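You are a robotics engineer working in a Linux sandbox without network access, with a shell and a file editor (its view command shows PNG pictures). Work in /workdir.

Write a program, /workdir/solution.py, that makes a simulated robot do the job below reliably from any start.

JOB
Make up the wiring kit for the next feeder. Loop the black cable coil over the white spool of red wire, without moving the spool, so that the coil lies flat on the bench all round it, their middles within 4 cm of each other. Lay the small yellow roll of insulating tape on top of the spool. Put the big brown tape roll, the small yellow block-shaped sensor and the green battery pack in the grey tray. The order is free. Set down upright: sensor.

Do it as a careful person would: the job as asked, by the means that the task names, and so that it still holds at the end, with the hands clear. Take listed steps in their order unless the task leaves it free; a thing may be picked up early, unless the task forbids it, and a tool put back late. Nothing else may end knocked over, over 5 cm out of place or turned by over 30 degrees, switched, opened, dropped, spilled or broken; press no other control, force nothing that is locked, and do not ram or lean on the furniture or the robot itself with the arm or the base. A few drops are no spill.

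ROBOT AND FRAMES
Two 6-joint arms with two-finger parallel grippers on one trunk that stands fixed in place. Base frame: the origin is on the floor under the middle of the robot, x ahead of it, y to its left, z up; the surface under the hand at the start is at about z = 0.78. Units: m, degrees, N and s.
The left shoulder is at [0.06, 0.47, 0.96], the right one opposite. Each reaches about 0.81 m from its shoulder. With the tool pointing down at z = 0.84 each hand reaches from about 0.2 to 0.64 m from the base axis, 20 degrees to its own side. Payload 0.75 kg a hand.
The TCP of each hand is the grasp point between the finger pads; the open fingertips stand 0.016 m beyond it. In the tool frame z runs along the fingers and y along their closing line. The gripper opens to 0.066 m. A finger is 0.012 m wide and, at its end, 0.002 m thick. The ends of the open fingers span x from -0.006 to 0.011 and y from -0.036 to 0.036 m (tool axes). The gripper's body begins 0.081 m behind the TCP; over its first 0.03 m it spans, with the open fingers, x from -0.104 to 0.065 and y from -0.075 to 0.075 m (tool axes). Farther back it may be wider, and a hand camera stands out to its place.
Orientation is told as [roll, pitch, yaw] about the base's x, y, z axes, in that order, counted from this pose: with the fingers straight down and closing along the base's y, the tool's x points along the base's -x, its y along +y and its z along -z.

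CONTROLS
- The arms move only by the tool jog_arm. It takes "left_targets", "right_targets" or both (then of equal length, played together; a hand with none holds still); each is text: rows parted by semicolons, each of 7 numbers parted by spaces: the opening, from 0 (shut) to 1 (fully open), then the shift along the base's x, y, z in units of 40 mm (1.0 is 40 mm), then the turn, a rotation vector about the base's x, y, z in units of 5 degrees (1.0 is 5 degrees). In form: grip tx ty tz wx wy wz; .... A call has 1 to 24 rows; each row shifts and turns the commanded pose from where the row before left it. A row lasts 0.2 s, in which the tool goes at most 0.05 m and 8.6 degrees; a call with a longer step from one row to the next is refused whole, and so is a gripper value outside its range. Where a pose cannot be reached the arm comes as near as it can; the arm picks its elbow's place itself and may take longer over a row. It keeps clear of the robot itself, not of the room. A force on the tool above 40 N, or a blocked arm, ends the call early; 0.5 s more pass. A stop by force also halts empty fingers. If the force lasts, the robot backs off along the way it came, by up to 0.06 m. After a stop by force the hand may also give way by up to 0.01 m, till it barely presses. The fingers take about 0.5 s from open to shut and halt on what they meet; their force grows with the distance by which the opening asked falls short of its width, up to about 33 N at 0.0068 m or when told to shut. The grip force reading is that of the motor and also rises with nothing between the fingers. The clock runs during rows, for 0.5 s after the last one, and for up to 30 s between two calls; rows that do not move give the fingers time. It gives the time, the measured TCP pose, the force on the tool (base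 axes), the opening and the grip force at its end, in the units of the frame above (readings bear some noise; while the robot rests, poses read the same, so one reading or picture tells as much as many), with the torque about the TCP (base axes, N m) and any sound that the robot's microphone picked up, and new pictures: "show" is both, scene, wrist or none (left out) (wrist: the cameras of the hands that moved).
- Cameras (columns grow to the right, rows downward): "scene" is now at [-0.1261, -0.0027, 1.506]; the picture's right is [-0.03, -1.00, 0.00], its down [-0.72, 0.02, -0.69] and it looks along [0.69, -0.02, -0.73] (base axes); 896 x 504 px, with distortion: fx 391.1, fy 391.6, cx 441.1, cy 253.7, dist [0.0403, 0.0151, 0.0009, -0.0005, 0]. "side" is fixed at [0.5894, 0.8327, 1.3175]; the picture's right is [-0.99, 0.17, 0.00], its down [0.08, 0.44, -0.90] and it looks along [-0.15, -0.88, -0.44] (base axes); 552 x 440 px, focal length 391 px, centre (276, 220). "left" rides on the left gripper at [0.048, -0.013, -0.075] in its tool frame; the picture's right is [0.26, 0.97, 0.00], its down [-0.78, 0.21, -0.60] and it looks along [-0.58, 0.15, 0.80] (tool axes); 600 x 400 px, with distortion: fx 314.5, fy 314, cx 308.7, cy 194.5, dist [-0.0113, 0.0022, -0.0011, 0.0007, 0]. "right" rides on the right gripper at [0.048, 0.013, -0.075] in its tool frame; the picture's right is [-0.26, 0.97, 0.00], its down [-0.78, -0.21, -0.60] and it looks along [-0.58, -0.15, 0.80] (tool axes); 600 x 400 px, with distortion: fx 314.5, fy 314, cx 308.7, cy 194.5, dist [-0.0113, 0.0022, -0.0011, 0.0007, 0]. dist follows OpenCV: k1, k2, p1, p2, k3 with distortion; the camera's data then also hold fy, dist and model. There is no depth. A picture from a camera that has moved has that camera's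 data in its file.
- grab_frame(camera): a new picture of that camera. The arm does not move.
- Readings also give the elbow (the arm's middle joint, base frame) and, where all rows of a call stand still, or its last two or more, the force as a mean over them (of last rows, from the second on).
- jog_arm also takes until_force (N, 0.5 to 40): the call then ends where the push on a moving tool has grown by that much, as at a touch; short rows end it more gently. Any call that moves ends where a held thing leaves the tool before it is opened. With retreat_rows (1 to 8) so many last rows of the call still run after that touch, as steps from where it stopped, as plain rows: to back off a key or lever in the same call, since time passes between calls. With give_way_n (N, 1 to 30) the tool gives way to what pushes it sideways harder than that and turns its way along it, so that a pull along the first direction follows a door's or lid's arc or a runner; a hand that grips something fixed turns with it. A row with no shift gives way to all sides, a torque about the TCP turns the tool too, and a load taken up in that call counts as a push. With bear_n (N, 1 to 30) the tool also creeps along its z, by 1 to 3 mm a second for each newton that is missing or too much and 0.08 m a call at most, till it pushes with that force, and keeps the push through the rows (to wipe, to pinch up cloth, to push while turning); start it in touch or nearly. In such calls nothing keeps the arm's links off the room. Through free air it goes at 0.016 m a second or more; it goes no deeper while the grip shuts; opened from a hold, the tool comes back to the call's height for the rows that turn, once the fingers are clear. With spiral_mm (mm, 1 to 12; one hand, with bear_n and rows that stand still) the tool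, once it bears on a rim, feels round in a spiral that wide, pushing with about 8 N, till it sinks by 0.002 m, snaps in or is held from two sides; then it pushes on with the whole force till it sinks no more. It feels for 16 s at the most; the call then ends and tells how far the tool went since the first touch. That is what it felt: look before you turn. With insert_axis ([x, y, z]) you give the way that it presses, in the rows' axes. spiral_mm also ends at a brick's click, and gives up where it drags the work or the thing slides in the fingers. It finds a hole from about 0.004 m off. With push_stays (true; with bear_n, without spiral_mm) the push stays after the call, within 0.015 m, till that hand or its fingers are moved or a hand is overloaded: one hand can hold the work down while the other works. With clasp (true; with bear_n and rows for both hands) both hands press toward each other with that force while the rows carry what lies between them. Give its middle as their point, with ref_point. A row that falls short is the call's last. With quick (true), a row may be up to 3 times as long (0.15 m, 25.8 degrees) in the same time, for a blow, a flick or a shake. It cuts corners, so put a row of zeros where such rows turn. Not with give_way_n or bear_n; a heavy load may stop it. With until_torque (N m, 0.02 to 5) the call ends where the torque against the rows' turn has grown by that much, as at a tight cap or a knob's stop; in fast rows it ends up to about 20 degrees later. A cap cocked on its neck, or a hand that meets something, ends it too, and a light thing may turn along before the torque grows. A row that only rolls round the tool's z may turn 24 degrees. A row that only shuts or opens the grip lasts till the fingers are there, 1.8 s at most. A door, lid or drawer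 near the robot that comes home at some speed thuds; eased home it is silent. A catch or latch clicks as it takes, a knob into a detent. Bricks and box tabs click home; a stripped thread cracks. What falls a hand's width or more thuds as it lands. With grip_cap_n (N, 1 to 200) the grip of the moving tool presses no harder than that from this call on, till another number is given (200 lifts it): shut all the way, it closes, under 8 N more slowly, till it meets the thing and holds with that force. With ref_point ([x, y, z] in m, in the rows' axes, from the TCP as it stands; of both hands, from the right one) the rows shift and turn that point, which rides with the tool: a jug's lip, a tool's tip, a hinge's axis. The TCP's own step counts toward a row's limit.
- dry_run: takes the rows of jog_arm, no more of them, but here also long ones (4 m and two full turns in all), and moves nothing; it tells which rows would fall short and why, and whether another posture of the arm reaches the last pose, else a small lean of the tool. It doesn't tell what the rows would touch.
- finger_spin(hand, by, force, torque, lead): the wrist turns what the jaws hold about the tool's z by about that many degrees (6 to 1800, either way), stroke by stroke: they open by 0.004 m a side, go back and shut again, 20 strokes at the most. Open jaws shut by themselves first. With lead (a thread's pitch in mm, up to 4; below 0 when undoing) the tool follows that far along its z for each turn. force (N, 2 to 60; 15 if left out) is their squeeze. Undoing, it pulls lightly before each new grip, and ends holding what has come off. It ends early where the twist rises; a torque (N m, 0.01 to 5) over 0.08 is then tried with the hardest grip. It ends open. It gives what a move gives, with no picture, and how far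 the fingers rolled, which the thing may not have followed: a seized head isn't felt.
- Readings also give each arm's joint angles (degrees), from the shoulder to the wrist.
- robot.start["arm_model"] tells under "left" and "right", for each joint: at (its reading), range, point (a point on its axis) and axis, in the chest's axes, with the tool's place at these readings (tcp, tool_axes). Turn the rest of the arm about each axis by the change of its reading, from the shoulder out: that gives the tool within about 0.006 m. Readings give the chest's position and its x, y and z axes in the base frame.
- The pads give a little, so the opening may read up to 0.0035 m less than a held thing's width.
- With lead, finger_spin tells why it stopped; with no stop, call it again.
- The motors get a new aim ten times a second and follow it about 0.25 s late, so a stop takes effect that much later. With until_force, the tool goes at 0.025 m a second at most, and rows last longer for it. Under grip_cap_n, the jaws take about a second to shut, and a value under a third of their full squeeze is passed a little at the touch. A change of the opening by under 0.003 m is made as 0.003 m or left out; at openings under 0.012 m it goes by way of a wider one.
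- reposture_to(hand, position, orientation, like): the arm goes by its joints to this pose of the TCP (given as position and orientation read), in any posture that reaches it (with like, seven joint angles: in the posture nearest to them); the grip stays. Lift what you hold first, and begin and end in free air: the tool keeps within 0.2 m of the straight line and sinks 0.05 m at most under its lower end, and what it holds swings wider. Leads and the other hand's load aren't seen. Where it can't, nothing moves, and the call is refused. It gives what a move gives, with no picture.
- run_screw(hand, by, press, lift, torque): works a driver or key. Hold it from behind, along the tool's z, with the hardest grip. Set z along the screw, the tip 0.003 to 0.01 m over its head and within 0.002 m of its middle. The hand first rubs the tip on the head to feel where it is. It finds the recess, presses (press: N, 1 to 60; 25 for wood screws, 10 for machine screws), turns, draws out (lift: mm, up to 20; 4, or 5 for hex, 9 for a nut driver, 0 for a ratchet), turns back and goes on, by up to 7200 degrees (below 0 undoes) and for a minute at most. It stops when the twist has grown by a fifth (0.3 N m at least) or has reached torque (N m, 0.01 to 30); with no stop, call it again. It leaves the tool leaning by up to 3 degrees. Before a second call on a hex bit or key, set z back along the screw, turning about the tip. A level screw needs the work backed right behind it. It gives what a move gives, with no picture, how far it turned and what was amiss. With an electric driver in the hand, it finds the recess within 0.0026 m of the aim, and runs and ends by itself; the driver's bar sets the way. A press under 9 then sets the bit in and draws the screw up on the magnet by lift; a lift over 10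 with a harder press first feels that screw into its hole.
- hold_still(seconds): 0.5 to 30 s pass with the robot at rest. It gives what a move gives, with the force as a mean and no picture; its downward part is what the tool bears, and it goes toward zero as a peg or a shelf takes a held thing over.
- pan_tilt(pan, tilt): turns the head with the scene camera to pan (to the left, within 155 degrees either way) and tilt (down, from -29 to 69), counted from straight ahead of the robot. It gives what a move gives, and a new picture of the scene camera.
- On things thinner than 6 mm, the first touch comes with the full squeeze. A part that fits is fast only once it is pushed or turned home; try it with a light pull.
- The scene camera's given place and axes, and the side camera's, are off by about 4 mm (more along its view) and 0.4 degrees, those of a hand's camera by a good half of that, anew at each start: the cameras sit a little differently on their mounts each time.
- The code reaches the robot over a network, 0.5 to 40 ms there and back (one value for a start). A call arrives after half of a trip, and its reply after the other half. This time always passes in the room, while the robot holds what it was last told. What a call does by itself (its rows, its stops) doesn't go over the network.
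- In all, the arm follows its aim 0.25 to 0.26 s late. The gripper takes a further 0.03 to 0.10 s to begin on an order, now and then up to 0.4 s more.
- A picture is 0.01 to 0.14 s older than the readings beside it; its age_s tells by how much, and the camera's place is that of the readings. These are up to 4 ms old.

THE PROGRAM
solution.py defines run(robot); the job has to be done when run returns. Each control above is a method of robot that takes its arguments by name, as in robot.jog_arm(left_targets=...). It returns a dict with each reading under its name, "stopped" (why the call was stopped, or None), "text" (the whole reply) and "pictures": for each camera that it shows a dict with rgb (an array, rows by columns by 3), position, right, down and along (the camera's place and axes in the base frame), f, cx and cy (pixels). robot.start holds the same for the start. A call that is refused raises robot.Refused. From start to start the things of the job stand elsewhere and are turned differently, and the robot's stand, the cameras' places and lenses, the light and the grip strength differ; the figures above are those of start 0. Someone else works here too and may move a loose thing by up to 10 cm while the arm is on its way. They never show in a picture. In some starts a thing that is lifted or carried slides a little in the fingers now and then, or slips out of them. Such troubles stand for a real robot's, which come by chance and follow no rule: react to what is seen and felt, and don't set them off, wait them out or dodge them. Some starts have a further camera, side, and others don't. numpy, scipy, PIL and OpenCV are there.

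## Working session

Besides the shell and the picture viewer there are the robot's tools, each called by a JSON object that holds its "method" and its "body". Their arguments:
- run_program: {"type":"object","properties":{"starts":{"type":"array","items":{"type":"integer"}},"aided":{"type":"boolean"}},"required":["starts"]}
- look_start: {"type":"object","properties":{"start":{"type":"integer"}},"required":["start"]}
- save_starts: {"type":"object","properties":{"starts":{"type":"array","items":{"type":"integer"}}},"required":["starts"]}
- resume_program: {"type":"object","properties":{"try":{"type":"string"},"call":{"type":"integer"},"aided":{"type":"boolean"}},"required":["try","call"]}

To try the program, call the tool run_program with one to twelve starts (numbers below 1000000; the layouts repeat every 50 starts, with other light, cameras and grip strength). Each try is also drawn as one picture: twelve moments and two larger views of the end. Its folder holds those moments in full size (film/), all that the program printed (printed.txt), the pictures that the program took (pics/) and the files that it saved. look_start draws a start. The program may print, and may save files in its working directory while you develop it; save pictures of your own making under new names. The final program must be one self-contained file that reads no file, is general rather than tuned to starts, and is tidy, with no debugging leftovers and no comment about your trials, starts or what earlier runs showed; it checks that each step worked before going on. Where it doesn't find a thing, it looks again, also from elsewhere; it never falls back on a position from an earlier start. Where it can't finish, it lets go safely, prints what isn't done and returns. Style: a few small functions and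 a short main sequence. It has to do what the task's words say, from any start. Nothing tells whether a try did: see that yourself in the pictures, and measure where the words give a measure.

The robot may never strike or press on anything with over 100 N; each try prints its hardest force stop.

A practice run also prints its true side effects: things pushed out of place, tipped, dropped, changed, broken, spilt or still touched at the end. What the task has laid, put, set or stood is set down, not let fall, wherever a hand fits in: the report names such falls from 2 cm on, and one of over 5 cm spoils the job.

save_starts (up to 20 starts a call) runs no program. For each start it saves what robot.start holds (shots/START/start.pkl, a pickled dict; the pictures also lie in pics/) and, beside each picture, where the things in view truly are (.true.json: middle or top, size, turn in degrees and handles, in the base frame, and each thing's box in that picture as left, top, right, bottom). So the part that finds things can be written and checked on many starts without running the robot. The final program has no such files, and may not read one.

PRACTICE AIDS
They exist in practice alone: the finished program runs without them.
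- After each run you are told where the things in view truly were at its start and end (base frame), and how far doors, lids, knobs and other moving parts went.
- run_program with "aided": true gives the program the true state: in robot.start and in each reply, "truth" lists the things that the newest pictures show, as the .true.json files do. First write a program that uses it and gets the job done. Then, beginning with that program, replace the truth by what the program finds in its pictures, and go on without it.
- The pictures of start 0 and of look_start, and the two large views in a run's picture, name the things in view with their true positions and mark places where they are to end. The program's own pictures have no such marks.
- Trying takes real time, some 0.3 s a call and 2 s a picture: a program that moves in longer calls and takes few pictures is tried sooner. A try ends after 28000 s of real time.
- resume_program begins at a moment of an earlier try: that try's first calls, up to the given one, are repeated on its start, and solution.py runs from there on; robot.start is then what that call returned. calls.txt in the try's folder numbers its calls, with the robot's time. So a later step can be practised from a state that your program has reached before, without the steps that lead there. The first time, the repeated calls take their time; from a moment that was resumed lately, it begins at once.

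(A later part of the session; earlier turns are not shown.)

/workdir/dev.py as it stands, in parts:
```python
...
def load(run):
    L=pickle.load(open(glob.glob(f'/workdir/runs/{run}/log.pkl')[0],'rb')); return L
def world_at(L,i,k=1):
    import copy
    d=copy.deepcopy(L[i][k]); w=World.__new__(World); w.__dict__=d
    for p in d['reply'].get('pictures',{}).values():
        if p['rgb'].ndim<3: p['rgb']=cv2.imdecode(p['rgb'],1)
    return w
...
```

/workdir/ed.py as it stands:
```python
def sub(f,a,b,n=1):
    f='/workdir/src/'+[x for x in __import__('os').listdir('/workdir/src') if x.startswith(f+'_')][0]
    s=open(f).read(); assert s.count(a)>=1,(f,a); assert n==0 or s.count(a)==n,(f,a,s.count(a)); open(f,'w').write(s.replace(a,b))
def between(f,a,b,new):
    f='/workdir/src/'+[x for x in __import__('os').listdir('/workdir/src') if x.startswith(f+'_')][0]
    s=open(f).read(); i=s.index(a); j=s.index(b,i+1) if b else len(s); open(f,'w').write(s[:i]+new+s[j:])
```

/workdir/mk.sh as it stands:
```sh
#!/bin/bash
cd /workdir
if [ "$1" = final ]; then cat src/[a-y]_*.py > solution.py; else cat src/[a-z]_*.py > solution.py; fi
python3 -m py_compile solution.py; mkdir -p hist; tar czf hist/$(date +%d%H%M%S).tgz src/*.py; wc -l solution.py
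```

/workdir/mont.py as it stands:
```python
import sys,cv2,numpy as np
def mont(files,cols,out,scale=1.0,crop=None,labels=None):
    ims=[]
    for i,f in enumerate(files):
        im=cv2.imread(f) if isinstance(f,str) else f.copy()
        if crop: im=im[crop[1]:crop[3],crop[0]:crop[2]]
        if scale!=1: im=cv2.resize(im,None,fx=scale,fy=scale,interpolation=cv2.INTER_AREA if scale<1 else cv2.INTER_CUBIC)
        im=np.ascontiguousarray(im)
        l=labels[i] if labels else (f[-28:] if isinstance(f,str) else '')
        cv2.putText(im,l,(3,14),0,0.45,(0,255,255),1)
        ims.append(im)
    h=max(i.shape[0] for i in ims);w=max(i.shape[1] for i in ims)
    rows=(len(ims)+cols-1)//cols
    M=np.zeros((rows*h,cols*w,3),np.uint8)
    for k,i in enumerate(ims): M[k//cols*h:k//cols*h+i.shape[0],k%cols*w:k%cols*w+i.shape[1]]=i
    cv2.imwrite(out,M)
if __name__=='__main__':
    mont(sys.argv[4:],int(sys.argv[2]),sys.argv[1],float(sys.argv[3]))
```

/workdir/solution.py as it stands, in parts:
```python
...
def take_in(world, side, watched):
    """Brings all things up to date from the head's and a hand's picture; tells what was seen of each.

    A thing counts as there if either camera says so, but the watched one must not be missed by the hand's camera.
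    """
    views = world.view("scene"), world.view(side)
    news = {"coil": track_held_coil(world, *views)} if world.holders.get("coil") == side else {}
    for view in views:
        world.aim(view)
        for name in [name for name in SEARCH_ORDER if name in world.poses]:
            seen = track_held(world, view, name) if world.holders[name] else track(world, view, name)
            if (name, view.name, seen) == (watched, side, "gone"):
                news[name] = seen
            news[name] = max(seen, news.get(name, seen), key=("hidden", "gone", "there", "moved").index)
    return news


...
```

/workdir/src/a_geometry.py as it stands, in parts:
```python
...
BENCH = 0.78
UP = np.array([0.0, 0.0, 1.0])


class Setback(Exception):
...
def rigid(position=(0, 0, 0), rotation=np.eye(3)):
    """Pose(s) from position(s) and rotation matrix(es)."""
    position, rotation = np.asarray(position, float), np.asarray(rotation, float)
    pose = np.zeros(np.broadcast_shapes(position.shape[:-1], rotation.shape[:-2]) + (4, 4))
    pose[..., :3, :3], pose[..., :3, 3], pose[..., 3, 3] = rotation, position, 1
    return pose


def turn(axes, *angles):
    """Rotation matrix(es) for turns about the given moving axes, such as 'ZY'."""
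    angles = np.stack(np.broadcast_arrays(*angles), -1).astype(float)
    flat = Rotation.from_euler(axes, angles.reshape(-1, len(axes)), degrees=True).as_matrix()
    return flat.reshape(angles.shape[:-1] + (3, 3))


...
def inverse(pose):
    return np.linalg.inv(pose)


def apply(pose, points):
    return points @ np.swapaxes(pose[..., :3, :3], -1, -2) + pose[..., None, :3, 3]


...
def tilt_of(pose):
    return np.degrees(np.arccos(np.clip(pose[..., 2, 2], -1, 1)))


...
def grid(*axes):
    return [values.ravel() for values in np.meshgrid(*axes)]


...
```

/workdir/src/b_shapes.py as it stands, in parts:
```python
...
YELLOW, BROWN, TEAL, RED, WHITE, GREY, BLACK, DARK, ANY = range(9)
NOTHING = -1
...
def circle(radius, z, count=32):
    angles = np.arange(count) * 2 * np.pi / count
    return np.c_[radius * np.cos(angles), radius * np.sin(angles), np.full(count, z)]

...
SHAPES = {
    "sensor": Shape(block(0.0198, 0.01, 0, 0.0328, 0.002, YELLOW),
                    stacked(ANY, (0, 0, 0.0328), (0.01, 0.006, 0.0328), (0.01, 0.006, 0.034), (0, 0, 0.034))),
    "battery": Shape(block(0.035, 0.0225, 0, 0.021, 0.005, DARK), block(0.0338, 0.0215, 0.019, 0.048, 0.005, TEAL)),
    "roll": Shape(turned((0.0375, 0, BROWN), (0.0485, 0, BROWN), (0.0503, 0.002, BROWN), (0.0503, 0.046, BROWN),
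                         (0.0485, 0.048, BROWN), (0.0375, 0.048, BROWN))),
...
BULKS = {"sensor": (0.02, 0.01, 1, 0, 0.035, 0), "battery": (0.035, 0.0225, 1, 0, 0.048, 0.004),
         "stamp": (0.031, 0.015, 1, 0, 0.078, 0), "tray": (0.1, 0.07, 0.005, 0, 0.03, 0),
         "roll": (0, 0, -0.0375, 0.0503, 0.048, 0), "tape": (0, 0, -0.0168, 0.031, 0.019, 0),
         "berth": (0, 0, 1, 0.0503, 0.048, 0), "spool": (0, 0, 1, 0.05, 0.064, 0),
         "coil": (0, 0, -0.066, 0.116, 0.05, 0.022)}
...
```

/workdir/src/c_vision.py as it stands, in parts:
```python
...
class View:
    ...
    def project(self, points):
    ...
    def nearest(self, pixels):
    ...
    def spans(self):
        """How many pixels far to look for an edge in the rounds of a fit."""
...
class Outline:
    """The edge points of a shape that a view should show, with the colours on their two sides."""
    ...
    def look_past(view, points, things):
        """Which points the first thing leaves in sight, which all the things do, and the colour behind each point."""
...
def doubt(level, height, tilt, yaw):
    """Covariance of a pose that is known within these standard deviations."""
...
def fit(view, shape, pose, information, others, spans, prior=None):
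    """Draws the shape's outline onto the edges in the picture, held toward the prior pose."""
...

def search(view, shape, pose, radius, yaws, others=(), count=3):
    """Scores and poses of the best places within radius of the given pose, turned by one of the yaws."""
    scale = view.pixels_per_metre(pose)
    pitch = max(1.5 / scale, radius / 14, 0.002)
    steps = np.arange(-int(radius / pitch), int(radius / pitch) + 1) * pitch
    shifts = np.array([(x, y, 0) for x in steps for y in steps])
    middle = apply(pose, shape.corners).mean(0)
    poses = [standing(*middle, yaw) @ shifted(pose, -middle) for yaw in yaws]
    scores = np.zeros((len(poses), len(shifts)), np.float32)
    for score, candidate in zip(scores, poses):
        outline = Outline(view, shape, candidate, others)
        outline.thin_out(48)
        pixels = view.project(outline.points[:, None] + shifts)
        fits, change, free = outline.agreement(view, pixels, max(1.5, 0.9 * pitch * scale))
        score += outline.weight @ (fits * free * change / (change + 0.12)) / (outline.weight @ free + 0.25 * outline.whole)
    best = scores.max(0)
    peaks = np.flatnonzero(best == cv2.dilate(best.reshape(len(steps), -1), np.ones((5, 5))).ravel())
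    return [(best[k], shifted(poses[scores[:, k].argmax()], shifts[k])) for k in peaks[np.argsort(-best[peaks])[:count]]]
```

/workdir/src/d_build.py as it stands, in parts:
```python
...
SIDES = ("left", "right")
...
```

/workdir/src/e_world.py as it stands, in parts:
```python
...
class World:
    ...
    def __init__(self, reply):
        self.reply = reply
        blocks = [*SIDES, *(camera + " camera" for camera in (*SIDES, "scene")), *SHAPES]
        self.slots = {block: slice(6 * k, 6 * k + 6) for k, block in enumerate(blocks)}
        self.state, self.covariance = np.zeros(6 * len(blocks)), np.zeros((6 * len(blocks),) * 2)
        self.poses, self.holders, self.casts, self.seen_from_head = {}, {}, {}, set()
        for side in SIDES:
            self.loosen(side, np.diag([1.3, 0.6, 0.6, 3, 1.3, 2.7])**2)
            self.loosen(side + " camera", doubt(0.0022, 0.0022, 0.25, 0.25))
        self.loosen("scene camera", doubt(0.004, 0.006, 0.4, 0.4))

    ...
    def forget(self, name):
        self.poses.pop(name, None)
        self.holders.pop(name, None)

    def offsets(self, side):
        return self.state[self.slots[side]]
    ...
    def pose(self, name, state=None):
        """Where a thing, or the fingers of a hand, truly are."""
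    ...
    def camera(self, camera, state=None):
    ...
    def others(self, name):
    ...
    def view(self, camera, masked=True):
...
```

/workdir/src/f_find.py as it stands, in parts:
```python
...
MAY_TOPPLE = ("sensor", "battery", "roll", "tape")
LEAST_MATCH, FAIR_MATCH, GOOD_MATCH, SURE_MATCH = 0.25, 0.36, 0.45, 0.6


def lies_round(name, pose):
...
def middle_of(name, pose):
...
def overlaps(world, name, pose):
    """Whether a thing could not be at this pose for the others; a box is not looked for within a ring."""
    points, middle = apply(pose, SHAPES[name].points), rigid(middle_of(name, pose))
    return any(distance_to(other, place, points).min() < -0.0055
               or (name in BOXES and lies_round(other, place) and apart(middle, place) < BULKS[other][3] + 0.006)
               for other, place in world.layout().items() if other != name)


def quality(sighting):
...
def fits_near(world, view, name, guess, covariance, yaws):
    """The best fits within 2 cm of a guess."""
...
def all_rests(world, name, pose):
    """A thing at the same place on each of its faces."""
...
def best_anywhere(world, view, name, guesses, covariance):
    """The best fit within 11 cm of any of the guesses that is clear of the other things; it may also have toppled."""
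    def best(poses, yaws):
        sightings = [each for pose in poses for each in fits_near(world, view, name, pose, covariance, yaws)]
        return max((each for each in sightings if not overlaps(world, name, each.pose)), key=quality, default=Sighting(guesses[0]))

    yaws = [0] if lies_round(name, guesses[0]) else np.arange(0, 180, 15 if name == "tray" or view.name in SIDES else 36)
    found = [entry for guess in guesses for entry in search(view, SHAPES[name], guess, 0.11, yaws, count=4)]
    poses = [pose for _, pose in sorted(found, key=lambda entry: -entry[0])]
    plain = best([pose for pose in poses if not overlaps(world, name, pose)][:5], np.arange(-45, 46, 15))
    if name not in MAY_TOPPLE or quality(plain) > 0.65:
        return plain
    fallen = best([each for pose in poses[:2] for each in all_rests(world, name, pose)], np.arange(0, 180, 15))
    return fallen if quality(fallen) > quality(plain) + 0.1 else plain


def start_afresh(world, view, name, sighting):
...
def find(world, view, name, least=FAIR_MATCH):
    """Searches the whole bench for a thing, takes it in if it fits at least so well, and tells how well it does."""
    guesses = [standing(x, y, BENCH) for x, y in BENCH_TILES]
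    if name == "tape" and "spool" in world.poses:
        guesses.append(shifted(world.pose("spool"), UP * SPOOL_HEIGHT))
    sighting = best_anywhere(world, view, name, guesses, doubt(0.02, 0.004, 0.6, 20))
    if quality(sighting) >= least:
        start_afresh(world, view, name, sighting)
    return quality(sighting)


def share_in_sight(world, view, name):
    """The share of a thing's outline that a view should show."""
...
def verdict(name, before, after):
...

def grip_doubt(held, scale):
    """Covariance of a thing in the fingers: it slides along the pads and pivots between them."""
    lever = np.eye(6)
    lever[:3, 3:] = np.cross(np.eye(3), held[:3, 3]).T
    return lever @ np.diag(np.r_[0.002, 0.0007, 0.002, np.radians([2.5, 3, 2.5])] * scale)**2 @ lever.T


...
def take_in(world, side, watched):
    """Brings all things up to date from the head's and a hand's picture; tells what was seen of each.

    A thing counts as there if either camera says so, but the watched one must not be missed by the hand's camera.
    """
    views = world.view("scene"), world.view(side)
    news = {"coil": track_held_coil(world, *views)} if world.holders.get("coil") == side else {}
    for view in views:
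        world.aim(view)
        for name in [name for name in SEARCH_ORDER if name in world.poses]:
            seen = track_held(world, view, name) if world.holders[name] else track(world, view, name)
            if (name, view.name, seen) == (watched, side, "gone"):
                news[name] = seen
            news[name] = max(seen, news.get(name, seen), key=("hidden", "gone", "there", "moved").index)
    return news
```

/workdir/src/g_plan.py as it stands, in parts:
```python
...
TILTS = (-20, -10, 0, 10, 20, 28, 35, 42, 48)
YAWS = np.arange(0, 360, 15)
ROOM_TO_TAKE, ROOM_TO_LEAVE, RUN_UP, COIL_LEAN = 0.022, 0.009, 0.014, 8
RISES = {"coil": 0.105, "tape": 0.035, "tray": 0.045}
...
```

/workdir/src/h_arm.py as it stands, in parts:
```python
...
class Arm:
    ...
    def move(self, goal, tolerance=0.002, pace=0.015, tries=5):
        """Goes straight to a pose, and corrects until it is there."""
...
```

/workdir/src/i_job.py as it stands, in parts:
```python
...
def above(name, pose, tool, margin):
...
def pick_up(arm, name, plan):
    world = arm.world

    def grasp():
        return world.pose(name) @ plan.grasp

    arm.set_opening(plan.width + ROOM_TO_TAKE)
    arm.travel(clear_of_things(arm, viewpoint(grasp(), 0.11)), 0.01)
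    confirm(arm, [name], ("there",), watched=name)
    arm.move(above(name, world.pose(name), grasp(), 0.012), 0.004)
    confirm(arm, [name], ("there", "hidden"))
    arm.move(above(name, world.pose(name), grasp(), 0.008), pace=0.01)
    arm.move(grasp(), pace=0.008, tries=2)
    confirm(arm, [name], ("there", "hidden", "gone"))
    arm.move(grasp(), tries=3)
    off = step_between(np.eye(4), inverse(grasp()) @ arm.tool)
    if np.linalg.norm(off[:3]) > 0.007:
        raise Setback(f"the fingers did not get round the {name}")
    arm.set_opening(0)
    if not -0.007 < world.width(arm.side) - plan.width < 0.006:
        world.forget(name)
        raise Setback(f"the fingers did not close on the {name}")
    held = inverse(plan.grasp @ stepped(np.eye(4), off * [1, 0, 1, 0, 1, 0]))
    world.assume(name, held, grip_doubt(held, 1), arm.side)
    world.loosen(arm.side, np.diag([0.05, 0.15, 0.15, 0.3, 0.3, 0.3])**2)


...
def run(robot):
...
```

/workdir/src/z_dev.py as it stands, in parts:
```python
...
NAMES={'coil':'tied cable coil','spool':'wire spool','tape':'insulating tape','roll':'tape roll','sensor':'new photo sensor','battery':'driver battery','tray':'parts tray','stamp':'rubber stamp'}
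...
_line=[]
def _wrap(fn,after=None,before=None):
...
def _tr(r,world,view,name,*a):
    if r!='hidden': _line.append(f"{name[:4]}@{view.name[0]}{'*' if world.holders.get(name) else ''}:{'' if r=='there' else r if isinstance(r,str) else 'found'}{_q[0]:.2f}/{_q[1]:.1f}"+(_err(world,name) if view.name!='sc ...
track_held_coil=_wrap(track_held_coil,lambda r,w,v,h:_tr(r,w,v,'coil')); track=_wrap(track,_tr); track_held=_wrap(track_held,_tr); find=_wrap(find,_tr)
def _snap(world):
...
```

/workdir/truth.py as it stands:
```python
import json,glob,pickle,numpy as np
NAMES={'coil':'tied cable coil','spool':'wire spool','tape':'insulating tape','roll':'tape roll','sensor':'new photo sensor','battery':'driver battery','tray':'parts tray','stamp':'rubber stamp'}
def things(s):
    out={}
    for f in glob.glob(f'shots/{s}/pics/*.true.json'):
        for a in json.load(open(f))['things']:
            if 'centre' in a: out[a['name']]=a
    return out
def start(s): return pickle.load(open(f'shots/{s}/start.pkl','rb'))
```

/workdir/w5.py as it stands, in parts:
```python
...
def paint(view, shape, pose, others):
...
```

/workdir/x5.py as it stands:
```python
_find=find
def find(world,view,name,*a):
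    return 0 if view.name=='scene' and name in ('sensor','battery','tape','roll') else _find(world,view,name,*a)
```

```bash
cd /workdir; export OMP_NUM_THREADS=1; python3 - <<'E'
s=open('dev.py').read()
if 'casts' not in s: open('dev.py','w').write(s.replace("w.__dict__=d\n","w.__dict__=d; d.setdefault('casts',{}); d.setdefault('touched',set())\n"))
E
cat > w7.py <<'E'
exec(open('w5.py').read().split('def one')[0])
def one(run):
    L=load(run); out=[]
    for i in range(len(L)):
        d=L[i][1]; a=[t for t in d['reply'].get('truth',[]) if t['name']==NAMES['sensor'] and 'centre' in t]
        if not a or 'sensor' not in d['poses'] or d['holders']['sensor']: continue
        w=world_at(L,i,1); a=a[0]; p=w.pose('sensor')
        if np.linalg.norm(middle_of('sensor',p)[:2]-a['centre'][:2])>.012: continue
        for cam in set(w.reply['pictures'])&set(SIDES):
            if np.linalg.norm(w.camera(cam)[:3,3]-p[:3,3])>.3: continue
            v=w.view(cam); sh=share_in_sight(w,v,'sensor')
            if sh<.25: continue
            q=p@rigid(UP*.0328,turn('X',180)); o=w.others('sensor'); m=fit(v,SHAPES['sensor'],p,inverse(doubt(.0005,.0005,.3,.3)),o,(2,)).match
            out.append((run,i,cam,a['tilt'],round(tilt_of(p)),round(sh,2),round(m,2),round(paint(v,SHAPES['sensor'],p,o),2),round(paint(v,SHAPES['sensor'],q,o),2)))
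    return out
runs=[os.path.basename(d) for a in sys.argv[1:] for d in sorted(glob.glob(f'runs/{a}*'))]
with Pool(2) as P: R=sum(P.map(one,runs,1),[])
U=[r for r in R if r[3]<10 and r[4]<10]; print(len(U),np.percentile([r[-2]-r[-1] for r in U],[0,1,5,25,50]).round(2))
for r in sorted(U,key=lambda r:r[-2]-r[-1])[:8]: print(*r)
for r in R:
    if r not in U: print(r[0][-2:],r[1],*r[3:6],f'{r[-2]-r[-1]:.2f}',end=' | ')
E
time python3 w7.py 029 026 025 022
```

```text
263 [-0.17 -0.03  0.01  0.07  0.12]
025_start59 43 left 0 0 0.35 0.77 0.79 0.96
025_start61 42 left 0 0 0.31 0.53 0.94 0.98
022_start30 18 left 0 0 0.34 0.79 0.97 1.0
025_start61 20 right 0 0 0.55 0.48 0.91 0.94
026_start66 34 left 0 0 0.4 0.62 0.77 0.79
025_start59 23 left 0 0 0.26 0.69 0.95 0.97
026_start64 19 left 0 0 0.36 0.81 0.82 0.82
026_start67 27 left 0 0 0.26 0.9 0.97 0.97
65 10 0 90 0.54 0.00 | 65 24 0 90 1.0 0.00 | 65 25 0 180 1.0 -0.15 | 65 26 0 180 1.0 -0.07 | 65 27 0 180 1.0 -0.15 | 65 28 0 180 1.0 -0.14 | 65 33 0 180 1.0 -0.08 | 65 34 0 180 1.0 -0.04 | 65 35 0 180 0.62 -0.06 | 65 36 0 180 1.0 -0.01 | 65 42 90 90 1.0 -0.02 | 65 43 90 90 1.0 -0.01 | 65 44 90 90 1.0 0.00 | 65 45 90 90 1.0 0.00 | 65 51 180 0 1.0 -0.07 | 65 52 180 0 1.0 -0.18 | 65 53 180 0 1.0 -0.18 | 65 54 180 0 1.0 -0.15 | 65 59 180 0 1.0 -0.19 | 65 61 180 0 0.83 -0.11 | 65 62 180 0 0.72 0.07 | 65 64 180 0 0.72 -0.22 | 65 65 180 0 0.77 -0.22 | 65 66 180 0 0.63 -0.14 | 65 67 180 0 1.0 -0.18 | 73 17 0 180 1.0 -0.11 | 73 18 0 180 0.84 -0.12 | 73 20 0 180 1.0 -0.12 | 73 25 0 180 1.0 -0.16 | 73 26 0 180 1.0 -0.18 | 73 27 0 180 0.96 -0.17 | 73 32 0 180 1.0 -0.18 | 73 33 0 180 1.0 -0.03 | 73 34 0 180 0.61 -0.05 | 73 35 0 180 1.0 -0.01 | 73 41 90 90 1.0 -0.05 | 73 42 90 90 1.0 0.01 | 73 43 90 90 1.0 0.00 | 73 44 90 90 1.0 0.00 | 73 50 90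 90 1.0 -0.15 | 73 51 90 90 1.0 -0.17 | 73 52 90 90 0.74 -0.04 | 73 53 90 90 1.0 0.00 | 73 54 90 90 1.0 0.00 | 73 55 90 90 1.0 0.00 | 73 61 90 90 1.0 -0.16 | 73 62 90 90 1.0 0.01 | 73 63 90 90 1.0 0.01 | 73 64 90 90 1.0 0.00 | 73 70 90 90 1.0 -0.17 | 73 71 90 90 1.0 0.02 | 73 72 90 90 1.0 0.00 | 73 73 90 90 1.0 0.01 | 73 79 90 90 1.0 -0.15 | 73 80 90 90 0.75 -0.04 | 73 83 90 90 1.0 -0.05 | 73 87 90 90 0.34 0.00 | 73 88 90 90 0.35 0.00 | 73 95 90 90 0.34 0.00 | 73 96 90 90 0.32 0.00 | 73 103 90 90 0.33 0.00 | 73 104 90 90 0.31 0.00 | 73 111 90 90 0.29 0.00 | 73 112 90 90 0.28 0.00 | 73 119 90 90 0.32 0.00 | 73 120 90 90 0.29 0.00 | 73 127 90 90 0.34 0.00 | 73 128 90 90 0.31 0.00 | 73 135 90 90 0.35 0.00 | 74 26 0 180 1.0 -0.15 | 74 27 0 180 1.0 -0.21 | 74 28 0 180 1.0 -0.21 | 74 34 0 180 1.0 -0.13 | 74 35 0 180 1.0 -0.02 | 74 36 0 180 0.64 -0.05 | 74 37 0 180 1.0 -0.01 | 74 43 90 90 1.0 -0.02 | 74 44 90 90 1.0 -0.01 | 74 45 90 90 1.0 0.01 | 74 46 90 90 1.0 0.00 | 74 67 90 90 1.0 -0.16 | 74 68 90 90 1.0 0.02 | 74 69 90 90 1.0 0.02 | 74 70 90 90 1.0 0.02 | 74 76 90 90 1.0 -0.16 | 74 77 90 90 1.0 0.02 | 74 78 90 90 1.0 0.02 | 74 79 90 90 1.0 0.01 | 74 85 90 90 1.0 0.16 | 74 86 90 90 0.42 0.00 | 74 93 90 90 0.38 -0.02 | 75 16 0 90 0.49 0.05 | 75 17 0 90 0.43 0.03 | 75 18 0 90 0.4 0.06 | 75 24 0 90 0.5 0.01 | 75 25 0 90 0.38 0.00 | 75 26 0 90 0.34 0.00 | 75 31 0 90 1.0 0.02 | 75 32 0 90 1.0 -0.02 | 75 42 0 90 1.0 -0.25 | 75 43 0 90 0.65 -0.22 | 75 44 0 90 1.0 -0.29 | 75 50 90 90 1.0 0.05 | 75 51 90 90 1.0 -0.01 | 75 52 90 90 1.0 0.00 | 75 53 90 90 1.0 0.01 | 
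real	0m54.036s
user	1m36.949s
sys	0m4.777s
```

```bash
cd /workdir; export OMP_NUM_THREADS=1; cat > e1.py <<'E'
from ed import *
sub('c','''def search(view, shape''','''def paint_match(view, shape, pose, others):
    """How well the colours within a shape's outline go with its faces; a face of any colour must not be yellow."""
    corners = view.project(apply(pose, shape.corners))
    pixels = np.column_stack(grid(*np.linspace(corners.min(0), corners.max(0), 24).T))
    points, places = apply(view.camera, np.c_[(pixels - view.centre) / view.focal, np.ones(len(pixels))]), view.nearest(pixels)
    own, first = (Outline.look_past(view, points, [(shape, pose), *more])[2] for more in ((), others))
    weight = view.clear[places] * (own == first) * (own != NOTHING)
    return weight @ np.where(own == ANY, 1 - view.colours[YELLOW][places], view.colours[(own, *places)]) / (weight.sum() + 1e-9)


def search(view, shape''')
sub('e','''        self.poses, self.holders, self.casts, self.seen_from_head = {}, {}, {}, set()
''','''        self.poses, self.holders, self.casts = {}, {}, {}
        self.seen_from_head, self.disturbed = set(), set()
''')
sub('e','''        self.holders.pop(name, None)
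''','''        self.holders.pop(name, None)
        self.disturbed.add(name)
''')
sub('i','''    arm.move(above(name, world.pose(name), grasp(), 0.008), pace=0.01)
''','''    arm.move(above(name, world.pose(name), grasp(), 0.008), pace=0.01)
    world.disturbed.add(name)
''')
sub('f','''    points, middle = apply(pose, SHAPES[name].points), rigid(middle_of(name, pose))
''','''    _, _, inside, outside, height, _ = BULKS[name]
    core = circle(max(outside - inside, 0) / 2, height / 2, 16 * (name in MAY_TOPPLE))
    points, middle = apply(pose, np.vstack([SHAPES[name].points, core])), rigid(middle_of(name, pose))
''')
sub('f','''clear of the other things; it may also have toppled."""''','''clear of the other things; a disturbed thing may have toppled."""''')
sub('f','''    if name not in MAY_TOPPLE or quality(plain) > 0.65:''','''    if name not in MAY_TOPPLE or name not in world.disturbed or quality(plain) > 0.65:''')
sub('f','''    sighting = best_anywhere(world, view, name, guesses, doubt(0.02, 0.004, 0.6, 20))''','''    sighting = best_anywhere(world, view, name, guesses, WIDE_DOUBT)''')
sub('f','''GOOD_MATCH, SURE_MATCH = 0.25, 0.36, 0.45, 0.6
''','''GOOD_MATCH, SURE_MATCH = 0.25, 0.36, 0.45, 0.6
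WIDE_DOUBT = doubt(0.02, 0.004, 0.6, 20)
''')
sub('f','''def grip_doubt(held, scale):''','''def check_way_up(world, view, name):
    """Tells from the colours of its faces whether a thing rests on the face it is thought to: 'there' or 'moved'."""
    expected, others = world.pose(name), world.others(name)

    def merit(sighting):
        return quality(sighting) * paint_match(view, SHAPES[name], sighting.pose, others)**2

    present = fit(view, SHAPES[name], expected, inverse(WIDE_DOUBT), others, view.spans[-3:])
    best = max((sighting for rest in all_rests(world, name, expected)
                for sighting in fits_near(world, view, name, rest, WIDE_DOUBT, YAWS[:12])), key=merit)
    if best.shown < 0.6 or merit(best) < merit(present) + 0.07:
        return "there"
    start_afresh(world, view, name, best)
    return verdict(name, expected, best.pose)


def grip_doubt(held, scale):''')
sub('f','''"there", "moved").index)
    return news''','''"there", "moved").index)
    if watched == "sensor" and watched in world.disturbed and news[watched] == "there":
        news[watched] = check_way_up(world, views[1], watched)
    return news''')
sub('g','''YAWS = np.arange(0, 360, 15)
''','')
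sub('a','''UP = np.array([0.0, 0.0, 1.0])
''','''UP = np.array([0.0, 0.0, 1.0])
YAWS = np.arange(0, 360, 15)
''')
sub('f','''for each in all_rests(world, name, pose)], np.arange(0, 180, 15))''','''for each in all_rests(world, name, pose)], YAWS[:12])''')
sub('z','''track=_wrap(track,_tr);''','''track=_wrap(track,_tr); check_way_up=_wrap(check_way_up,lambda r,w,v,n:(_line.append('WAYUP'),_tr(r,w,v,n)));''')
E
python3 e1.py; sed -i "s/d.setdefault('touched',set())/d.setdefault('disturbed',set(SHAPES))/" dev.py
cat > w8.py <<'E'
from dev import *
import sys,os
from multiprocessing import Pool
def one(run):
    L=load(run); out=[]; txt=open(f'runs/{run}/out.txt').read().split('\n')
    idx=[]
    for k,l in enumerate(txt):
        if l.startswith('PLAN sensor'):
            n=next((m for m in txt[k:] if m.startswith('  L')),None)
            if n: idx.append(int(n.split()[0][1:]))
    for i in idx:
        w=world_at(L,i,1); a=[t for t in w.reply.get('truth',[]) if t['name']==NAMES['sensor'] and 'centre' in t]
        cam=list(set(w.reply['pictures'])&set(SIDES))
        if not a or not cam or 'sensor' not in w.poses: continue
        t0=tilt_of(w.pose('sensor')); r=check_way_up(w,w.view(cam[0]),'sensor'); t1=tilt_of(w.pose('sensor'))
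        out.append(f"{run[1:3]}_{run[9:]}:{i} true{a[0]['tilt']} {t0:.0f}>{t1:.0f} {r}" if a[0]['tilt'] or t0>5 or r!='there' else '.')
    return out
runs=[os.path.basename(d) for a in sys.argv[1:] for d in sorted(glob.glob(f'runs/{a}*'))]
with Pool(2) as P: R=sum(P.map(one,runs,1),[])
print(R.count('.'),' | '.join(r for r in R if r!='.'))
E
time python3 w8.py 029 026 025 022 021
```

```text
48 29_65:24 true0 90>0 moved | 29_65:26 true0 180>0 moved | 29_65:34 true0 180>0 moved | 29_65:43 true90 90>90 there | 29_65:52 true180 0>180 moved | 29_73:25 true0 180>0 moved | 29_73:33 true0 180>0 moved | 29_73:42 true90 90>90 there | 29_73:51 true90 90>90 moved | 29_73:53 true90 90>90 there | 29_73:62 true90 90>90 there | 29_73:71 true90 90>90 there | 29_74:26 true0 180>0 moved | 29_74:35 true0 180>0 moved | 29_74:44 true90 90>90 there | 29_74:68 true90 90>90 there | 29_74:77 true90 90>90 there | 29_75:24 true0 90>90 there | 29_75:42 true0 90>0 moved | 29_75:51 true90 90>90 there | 26_65:27 true0 90>90 there
real	1m34.640s
user	2m58.144s
sys	0m2.924s
```

```bash
cd /workdir; export OMP_NUM_THREADS=1; cat > e1.py <<'E'
from ed import *
sub('f','''    if watched == "sensor" and watched in world.disturbed and news[watched] == "there":
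        news[watched] = check_way_up(world, views[1], watched)
''','')
sub('f','''            if (name, view.name, seen) == (watched, side, "gone"):
''','''            if view.name == side and seen in ("there", "moved") and way_up_in_doubt(world, name, watched):
                seen = "moved" if check_way_up(world, view, name) == "moved" else seen
            if (name, view.name, seen) == (watched, side, "gone"):
''')
sub('f','''def check_way_up(''','''def way_up_in_doubt(world, name, watched):
    """Whether this is a sensor that seems to have toppled, or one that is about to be taken once more."""
    return (name == "sensor" and name in world.disturbed and not world.holders[name]
            and (name == watched or tilt_of(world.pose(name)) > 60))


def check_way_up(''')
E
python3 e1.py; ./mk.sh; cat x5.py >> solution.py
```

```text
1788 solution.py
```

{"method": "run_program", "body": {"starts": [65,73,74,75], "aided": true}}

```text
start 65: the program ran to its end; ended at 409 s after 177 calls; force stops 0; side effects: none; picture: runs/030_start65/film.png
truly, at the start (base frame, m): tied cable coil middle [0.503, -0.284, 0.805], turned -175.0 degrees; assembly bench near end top [0.65, -0.15, 0.78], turned 180.0 degrees; insulating tape middle [0.336, -0.064, 0.789], turned 133.0 degrees; wire spool middle [0.472, -0.091, 0.812], turned 180.0 degrees; tape roll middle [0.378, 0.201, 0.804], turned -47.0 degrees; parts tray top [0.609, 0.208, 0.784], turned -23.0 degrees; new photo sensor middle [0.296, 0.422, 0.797], turned 10.0 degrees; driver battery middle [0.43, 0.334, 0.804], turned 170.0 degrees; parts tray middle [0.609, 0.208, 0.795], turned -23.0 degrees; rubber stamp middle [0.45, 0.5, 0.819], turned 180.0 degrees
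truly, at the end (base frame, m): tied cable coil middle [0.477, -0.092, 0.805], turned -164.0 degrees; assembly bench near end top [0.65, -0.15, 0.78], turned 180.0 degrees; insulating tape middle [0.473, -0.091, 0.853], turned 116.0 degrees; wire spool middle [0.472, -0.091, 0.812], turned 180.0 degrees; tape roll middle [0.639, 0.194, 0.807], turned -35.0 degrees; parts tray top [0.609, 0.208, 0.784], turned -23.0 degrees; new photo sensor middle [0.54, 0.188, 0.8], turned 156.0 degrees; driver battery middle [0.562, 0.251, 0.807], turned 67.0 degrees; test feeder plug middle [0.45, -0.55, 0.828], turned 180.0 degrees; rubber stamp middle [0.45, 0.5, 0.819], turned 180.0 degrees; ink pad middle [0.41, 0.67, 0.788], turned 180.0 degrees; test feeder outfeed shaft middle [0.504, -0.777, 0.896], turned to 0.0 degrees (shut 0.0, open 360.0); test feeder outfeed shaft middle [0.539, -0.777, 0.913], turned to 0.0 degrees (shut 0.0, open 360.0); test feeder outfeed shaft middle [0.575, -0.777, 0.931], turned to 0.0 degrees (shut 0.0, open 360.0); test feeder gate knob middle [0.6, -0.808, 1.138], turned to 90.0 degrees (shut 0.0, open 180.0); test feeder outfeed shaft middle [0.611, -0.777, 0.949], turned to 0.0 degrees (shut 0.0, open 360.0)
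truly, parts that move: test feeder outfeed shaft turns from 0 (shut) to 360 (open) degrees: 0 at the start, 0 to 0 on the way, 0 at the end; test feeder gate knob turns from 0 (shut) to 180 (open) degrees: 90 at the start, 90 to 90 on the way, 90 at the end; test feeder outfeed shaft turns from 0 (shut) to 360 (open) degrees: 0 at the start, 0 to 0 on the way, 0 at the end; test feeder gate slides from 0 (shut) to 8 (open) mm: 3.7 at the start, 3.7 to 3.7 on the way, 3.7 at the end; test feeder outfeed shaft turns from 0 (shut) to 360 (open) degrees: 0 at the start, 0 to 0 on the way, 0 at the end; test feeder outfeed shaft turns from 0 (shut) to 360 (open) degrees: 0 at the start, 0 to 0 on the way, 0 at the end; test feeder outfeed shaft turns from 0 (shut) to 360 (open) degrees: 0 at the start, 0 to 0 on the way, 0 at the end; test feeder outfeed shaft turns from 0 (shut) to 360 (open) degrees: 0 at the start, 0 to 0 on the way, 0 at the end

start 73: the program ran to its end; ended at 406 s after 183 calls; force stops 0; side effects: none; picture: runs/030_start73/film.png
truly, at the start (base frame, m): tied cable coil middle [0.401, -0.266, 0.805], turned -1.0 degrees; assembly bench near end top [0.6, -0.15, 0.78], turned 180.0 degrees; insulating tape middle [0.251, -0.065, 0.789], turned 114.0 degrees; wire spool middle [0.367, -0.082, 0.812], turned 180.0 degrees; tape roll middle [0.273, 0.117, 0.804], turned 59.0 degrees; parts tray top [0.582, 0.208, 0.784], turned -88.0 degrees; new photo sensor middle [0.285, 0.272, 0.797], turned -44.0 degrees; driver battery middle [0.38, 0.401, 0.804], turned -14.0 degrees; rubber stamp middle [0.4, 0.5, 0.819], turned 180.0 degrees; parts tray middle [0.582, 0.208, 0.795], turned -88.0 degrees; pliers middle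 [0.649, 0.407, 0.788], turned 180.0 degrees; test record pad middle [0.62, 0.55, 0.783], turned 180.0 degrees
truly, at the end (base frame, m): tied cable coil middle [0.367, -0.082, 0.805], turned -18.0 degrees; assembly bench near end top [0.6, -0.15, 0.78], turned 180.0 degrees; insulating tape middle [0.368, -0.081, 0.853], turned 98.0 degrees; wire spool middle [0.367, -0.082, 0.812], turned 180.0 degrees; tape roll middle [0.582, 0.169, 0.807], turned 96.0 degrees; parts tray top [0.582, 0.208, 0.784], turned -88.0 degrees; new photo sensor middle [0.537, 0.258, 0.8], turned -89.0 degrees; driver battery middle [0.598, 0.259, 0.807], turned -28.0 degrees; test feeder plug middle [0.4, -0.55, 0.828], turned 180.0 degrees; rubber stamp middle [0.4, 0.5, 0.819], turned 180.0 degrees; ink pad middle [0.36, 0.67, 0.788], turned 180.0 degrees; test feeder outfeed shaft middle [0.454, -0.777, 0.896], turned to 0.0 degrees (shut 0.0, open 360.0); test feeder outfeed shaft middle [0.489, -0.777, 0.913], turned to 0.0 degrees (shut 0.0, open 360.0); test feeder outfeed shaft middle [0.525, -0.777, 0.931], turned to 0.0 degrees (shut 0.0, open 360.0); test feeder gate knob middle [0.55, -0.808, 1.138], turned to 90.0 degrees (shut 0.0, open 180.0); test feeder outfeed shaft middle [0.561, -0.777, 0.949], turned to 0.0 degrees (shut 0.0, open 360.0)
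truly, parts that move: test feeder outfeed shaft turns from 0 (shut) to 360 (open) degrees: 0 at the start, 0 to 0 on the way, 0 at the end; test feeder outfeed shaft turns from 0 (shut) to 360 (open) degrees: 0 at the start, 0 to 0 on the way, 0 at the end; test feeder gate slides from 0 (shut) to 8 (open) mm: 3.7 at the start, 3.7 to 3.7 on the way, 3.7 at the end; test feeder outfeed shaft turns from 0 (shut) to 360 (open) degrees: 0 at the start, 0 to 0 on the way, 0 at the end; test feeder outfeed shaft turns from 0 (shut) to 360 (open) degrees: 0 at the start, 0 to 0 on the way, 0 at the end; test feeder outfeed shaft turns from 0 (shut) to 360 (open) degrees: 0 at the start, 0 to 0 on the way, 0 at the end; test feeder outfeed shaft turns from 0 (shut) to 360 (open) degrees: 0 at the start, 0 to 0 on the way, 0 at the end; test feeder gate knob turns from 0 (shut) to 180 (open) degrees: 90 at the start, 90 to 90 on the way, 90 at the end

start 74: the program ran to its end; ended at 460 s after 210 calls; force stops 0; side effects: none; picture: runs/030_start74/film.png
truly, at the start (base frame, m): tied cable coil middle [0.552, -0.282, 0.805], turned -101.0 degrees; assembly bench near end top [0.65, -0.15, 0.78], turned 180.0 degrees; insulating tape middle [0.345, 0.008, 0.789], turned -86.0 degrees; wire spool middle [0.451, -0.04, 0.812], turned 180.0 degrees; tape roll middle [0.36, 0.181, 0.804], turned -43.0 degrees; parts tray top [0.563, 0.2, 0.784], turned 0.0 degrees; new photo sensor middle [0.416, 0.328, 0.797], turned 55.0 degrees; driver battery middle [0.307, 0.378, 0.804], turned -104.0 degrees; rubber stamp middle [0.45, 0.5, 0.819], turned 180.0 degrees; parts tray middle [0.563, 0.2, 0.795], turned 0.0 degrees; pliers middle [0.699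, 0.407, 0.788], turned 180.0 degrees; test record pad middle [0.67, 0.55, 0.783], turned 180.0 degrees; ink pad middle [0.41, 0.67, 0.788], turned 180.0 degrees
truly, at the end (base frame, m): tied cable coil middle [0.451, -0.043, 0.805], turned -59.0 degrees; assembly bench near end top [0.65, -0.15, 0.78], turned 180.0 degrees; insulating tape middle [0.453, -0.042, 0.853], turned -156.0 degrees; wire spool middle [0.451, -0.04, 0.812], turned 180.0 degrees; tape roll middle [0.601, 0.204, 0.807], turned -18.0 degrees; parts tray top [0.563, 0.2, 0.784], turned 0.0 degrees; new photo sensor middle [0.511, 0.243, 0.8], turned -1.0 degrees; driver battery middle [0.507, 0.182, 0.807], turned -105.0 degrees; test feeder plug middle [0.45, -0.55, 0.828], turned 180.0 degrees; rubber stamp middle [0.45, 0.5, 0.819], turned 180.0 degrees; ink pad middle [0.41, 0.67, 0.788], turned 180.0 degrees; test feeder outfeed shaft middle [0.504, -0.777, 0.896], turned to 0.0 degrees (shut 0.0, open 360.0); test feeder outfeed shaft middle [0.539, -0.777, 0.913], turned to 0.0 degrees (shut 0.0, open 360.0); test feeder outfeed shaft middle [0.575, -0.777, 0.931], turned to 0.0 degrees (shut 0.0, open 360.0); test feeder gate knob middle [0.6, -0.808, 1.138], turned to 90.0 degrees (shut 0.0, open 180.0); test feeder outfeed shaft middle [0.611, -0.777, 0.949], turned to 0.0 degrees (shut 0.0, open 360.0)
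truly, parts that move: test feeder outfeed shaft turns from 0 (shut) to 360 (open) degrees: 0 at the start, 0 to 0 on the way, 0 at the end; test feeder outfeed shaft turns from 0 (shut) to 360 (open) degrees: 0 at the start, 0 to 0 on the way, 0 at the end; test feeder outfeed shaft turns from 0 (shut) to 360 (open) degrees: 0 at the start, 0 to 0 on the way, 0 at the end; test feeder gate knob turns from 0 (shut) to 180 (open) degrees: 90 at the start, 90 to 90 on the way, 90 at the end; test feeder outfeed shaft turns from 0 (shut) to 360 (open) degrees: 0 at the start, 0 to 0 on the way, 0 at the end; test feeder gate slides from 0 (shut) to 8 (open) mm: 3.7 at the start, 3.7 to 3.7 on the way, 3.7 at the end

start 75: the program ran to its end; ended at 527 s after 242 calls; force stops 1, the hardest at 40 N; side effects: none; picture: runs/030_start75/film.png
truly, at the start (base frame, m): tied cable coil middle [0.4, -0.27, 0.805], turned 180.0 degrees; assembly bench near end top [0.6, -0.1, 0.78], turned 180.0 degrees; insulating tape middle [0.294, -0.102, 0.789], turned 93.0 degrees; wire spool middle [0.495, 0.042, 0.812], turned 180.0 degrees; tape roll middle [0.36, 0.293, 0.804], turned 79.0 degrees; parts tray top [0.552, 0.223, 0.784], turned 3.0 degrees; new photo sensor middle [0.215, 0.234, 0.797], turned 52.0 degrees; driver battery middle [0.276, 0.41, 0.804], turned -54.0 degrees; rubber stamp middle [0.4, 0.55, 0.819], turned 180.0 degrees; parts tray middle [0.552, 0.223, 0.795], turned 3.0 degrees
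truly, at the end (base frame, m): tied cable coil middle [0.494, 0.043, 0.805], turned -128.0 degrees; assembly bench near end top [0.6, -0.1, 0.78], turned 180.0 degrees; insulating tape middle [0.495, 0.04, 0.853], turned 119.0 degrees; wire spool middle [0.495, 0.042, 0.812], turned 180.0 degrees; tape roll middle [0.588, 0.238, 0.807], turned 86.0 degrees; parts tray top [0.551, 0.244, 0.784], turned -2.0 degrees; new photo sensor middle [0.509, 0.289, 0.8], turned 178.0 degrees; driver battery middle [0.49, 0.231, 0.807], turned -93.0 degrees; test feeder plug middle [0.4, -0.5, 0.828], turned 180.0 degrees; rubber stamp middle [0.4, 0.55, 0.819], turned 180.0 degrees; test feeder outfeed shaft middle [0.454, -0.727, 0.896], turned to 0.0 degrees (shut 0.0, open 360.0); test feeder outfeed shaft middle [0.489, -0.727, 0.913], turned to 0.0 degrees (shut 0.0, open 360.0); test feeder outfeed shaft middle [0.525, -0.727, 0.931], turned to 0.0 degrees (shut 0.0, open 360.0); test feeder gate knob middle [0.55, -0.758, 1.138], turned to 90.0 degrees (shut 0.0, open 180.0); ink pad middle [0.36, 0.72, 0.788], turned 180.0 degrees; test feeder gate middle [0.574, -0.727, 1.171], slid to 0.0037 (shut 0.0, open 0.008)
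truly, parts that move: test feeder outfeed shaft turns from 0 (shut) to 360 (open) degrees: 0 at the start, 0 to 0 on the way, 0 at the end; test feeder outfeed shaft turns from 0 (shut) to 360 (open) degrees: 0 at the start, 0 to 0 on the way, 0 at the end; test feeder outfeed shaft turns from 0 (shut) to 360 (open) degrees: 0 at the start, 0 to 0 on the way, 0 at the end; test feeder outfeed shaft turns from 0 (shut) to 360 (open) degrees: 0 at the start, 0 to 0 on the way, 0 at the end; test feeder outfeed shaft turns from 0 (shut) to 360 (open) degrees: 0 at the start, 0 to 0 on the way, 0 at the end; test feeder gate knob turns from 0 (shut) to 180 (open) degrees: 90 at the start, 90 to 90 on the way, 90 at the end; test feeder gate slides from 0 (shut) to 8 (open) mm: 3.7 at the start, 3.7 to 3.7 on the way, 3.7 at the end
```

```bash
cd /workdir; cat > s.sh <<'E'
python3 sm.py $1 | sed -E 's/ down\[[^]]*\]//g; s/ w0\.[0-9]*//g; s/\| None none \| None none <The kit is made up.>/OK/; s/ calls.*//; s/ L[0-9]+:coil@s\*:moved[^)]*\)//g' | cut -c1-${2:-1500} | fold -w 250
E
chmod +x s.sh; ./s.sh 030; grep -h "^  L0 " runs/030*/out.txt | sed 's/.*stam/stam/' | cut -c1-600
```

```text
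== 030_start65 L0:tape@l:found0.20/0.5 L0:tape@l:found0.09/0.7 L0:tape@r:found0.06/0.5e(-12,-4,1) | tape r1.8 t-0 | coil r2.8 t-8 sag33 | roll l1.7 t28 | sensor l1.1 t0 | battery l1.7 t-7 OK <cpu 141
== 030_start73 L0:roll@l:found0.04/1.0 L0:tape@l:found0.04/1.0 L0:sens@l:found0.04/0.7 L0:tape@l:found0.15/1.0 L0:tape@l:found0.12/0.9 | tape r1.5 t-0 | coil r2.5 t-0 sag15 | roll l0.9 t10 | sensor l0.4 t-0 | battery l1.0 t15 OK <cpu 141
== 030_start74 L0:roll@l:found0.28/0.1 L0:tape@l:found0.36/0.3 | tape r2.1 t-10 L2:tape@r:gone0.00/0.8e(-78,-64,1) <the tape (gone)> L3:tape@l:found0.05/0.5 L3:tape@l:found0.08/0.4 L3:tape@l:found0.86/0.6e(-1,3,1) | tape l3.1 t28 {c59 miss 0.2 1.5 -6
.8} | coil r2.6 t-8 sag10 | roll l1.1 t-10 | sensor l0.3 t8 | battery l0.5 t7 OK <cpu 141
== 030_start75 L0:tape@l:found0.03/1.0 L0:sens@l:found0.03/0.5 L0:tape@l:found0.32/0.4 L0:tape@l:found0.20/0.2 L0:batt@r:found0.23/0.9e(-1,-8,0,2d) L0:batt@r:found0.33/0.5e(-1,-8,0,2d) L0:batt@r:found0.38/0.5e(-1,-8,0,2d) L0:batt@r:found0.25/0.3e(-1,
-8,0,2d) | tray l0.2 t-0 | tape l2.4 t20 L6:coil@l:moved0.38/0.3e(0,-24,-2) | coil r2.1 t8 !! 108 (right): F 40 N sag20 | roll l0.8 t-0 | sensor l1.7 t-22 | battery l0.8 t-0 OK <cpu 164
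stam@s:found0.84/1.0e(7,7,-5,2d) roll@l:found0.85/0.5e(-15,-5,0) tape@l:found0.20/0.5 batt@l:found0.55/0.4e(-5,-10,0,-3d) sens@l:found0.69/0.7e(1,-3,1,-4d) roll@l:found0.80/0.6e(-4,-12,0) tape@l:found0.09/0.7 batt@l:found0.69/1.0e(4,-14,0,-3d) tape@l:found0.87/0.2e(-12,-4,1) tape@l:found1.00/0.1e(-12,-4,1) tape@r:found0.06/0.5e(-12,-4,1) tape@r:found0.79/0.5e(-6,-1,1)
stam@s:found0.78/1.0e(-2,8,-5,2d) roll@l:found0.04/1.0 tape@l:found0.04/1.0 batt@l:found0.61/1.0e(11,3,0,3d) sens@l:found0.04/0.7 roll@l:found0.85/0.6e(10,-5,0) tape@l:found0.15/1.0 sens@l:found0.72/1.0e(-1,-5,1,3d) tape@l:found0.12/0.9 tape@l:found0.84/0.9e(0,-4,1)
stam@s:found0.81/1.0e(4,5,-5,1d) roll@l:found0.28/0.1 tape@l:found0.36/0.3 batt@l:found0.66/0.4e(-12,6,0,89d) sens@l:found0.79/0.3e(-4,-12,0,-1d) roll@l:found0.81/0.5e(-4,-4,0) tape@l:found0.85/0.3e(-7,-5,1) batt@l:found0.62/0.8e(1,-2,0,-1d)
stam@s:found0.80/1.0e(0,8,-5,2d) roll@l:found0.85/0.7e(6,-4,0) tape@l:found0.03/1.0 batt@l:found0.62/0.4e(0,-7,0,2d) sens@l:found0.03/0.5 tape@l:found0.32/0.4 batt@l:found0.55/0.9e(0,-7,0,2d) sens@l:found0.65/0.7e(-3,-7,1,3d) tape@l:found0.20/0.2 batt@l:found0.52/0.6e(0,-8,0,2d) tape@l:found0.84/0.7e(-5,1,1) batt@l:found0.47/0.5e(-1,-8,0,2d) batt@r:found0.23/0.9e(-1,-8,0,2d) batt@r:found0.33/0.5e(-1,-8,0,2d) batt@r:found0.38/0.5e(-1,-8,0,2d) batt@r:found0.25/0.3e(-1,-8,0,2d)
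```

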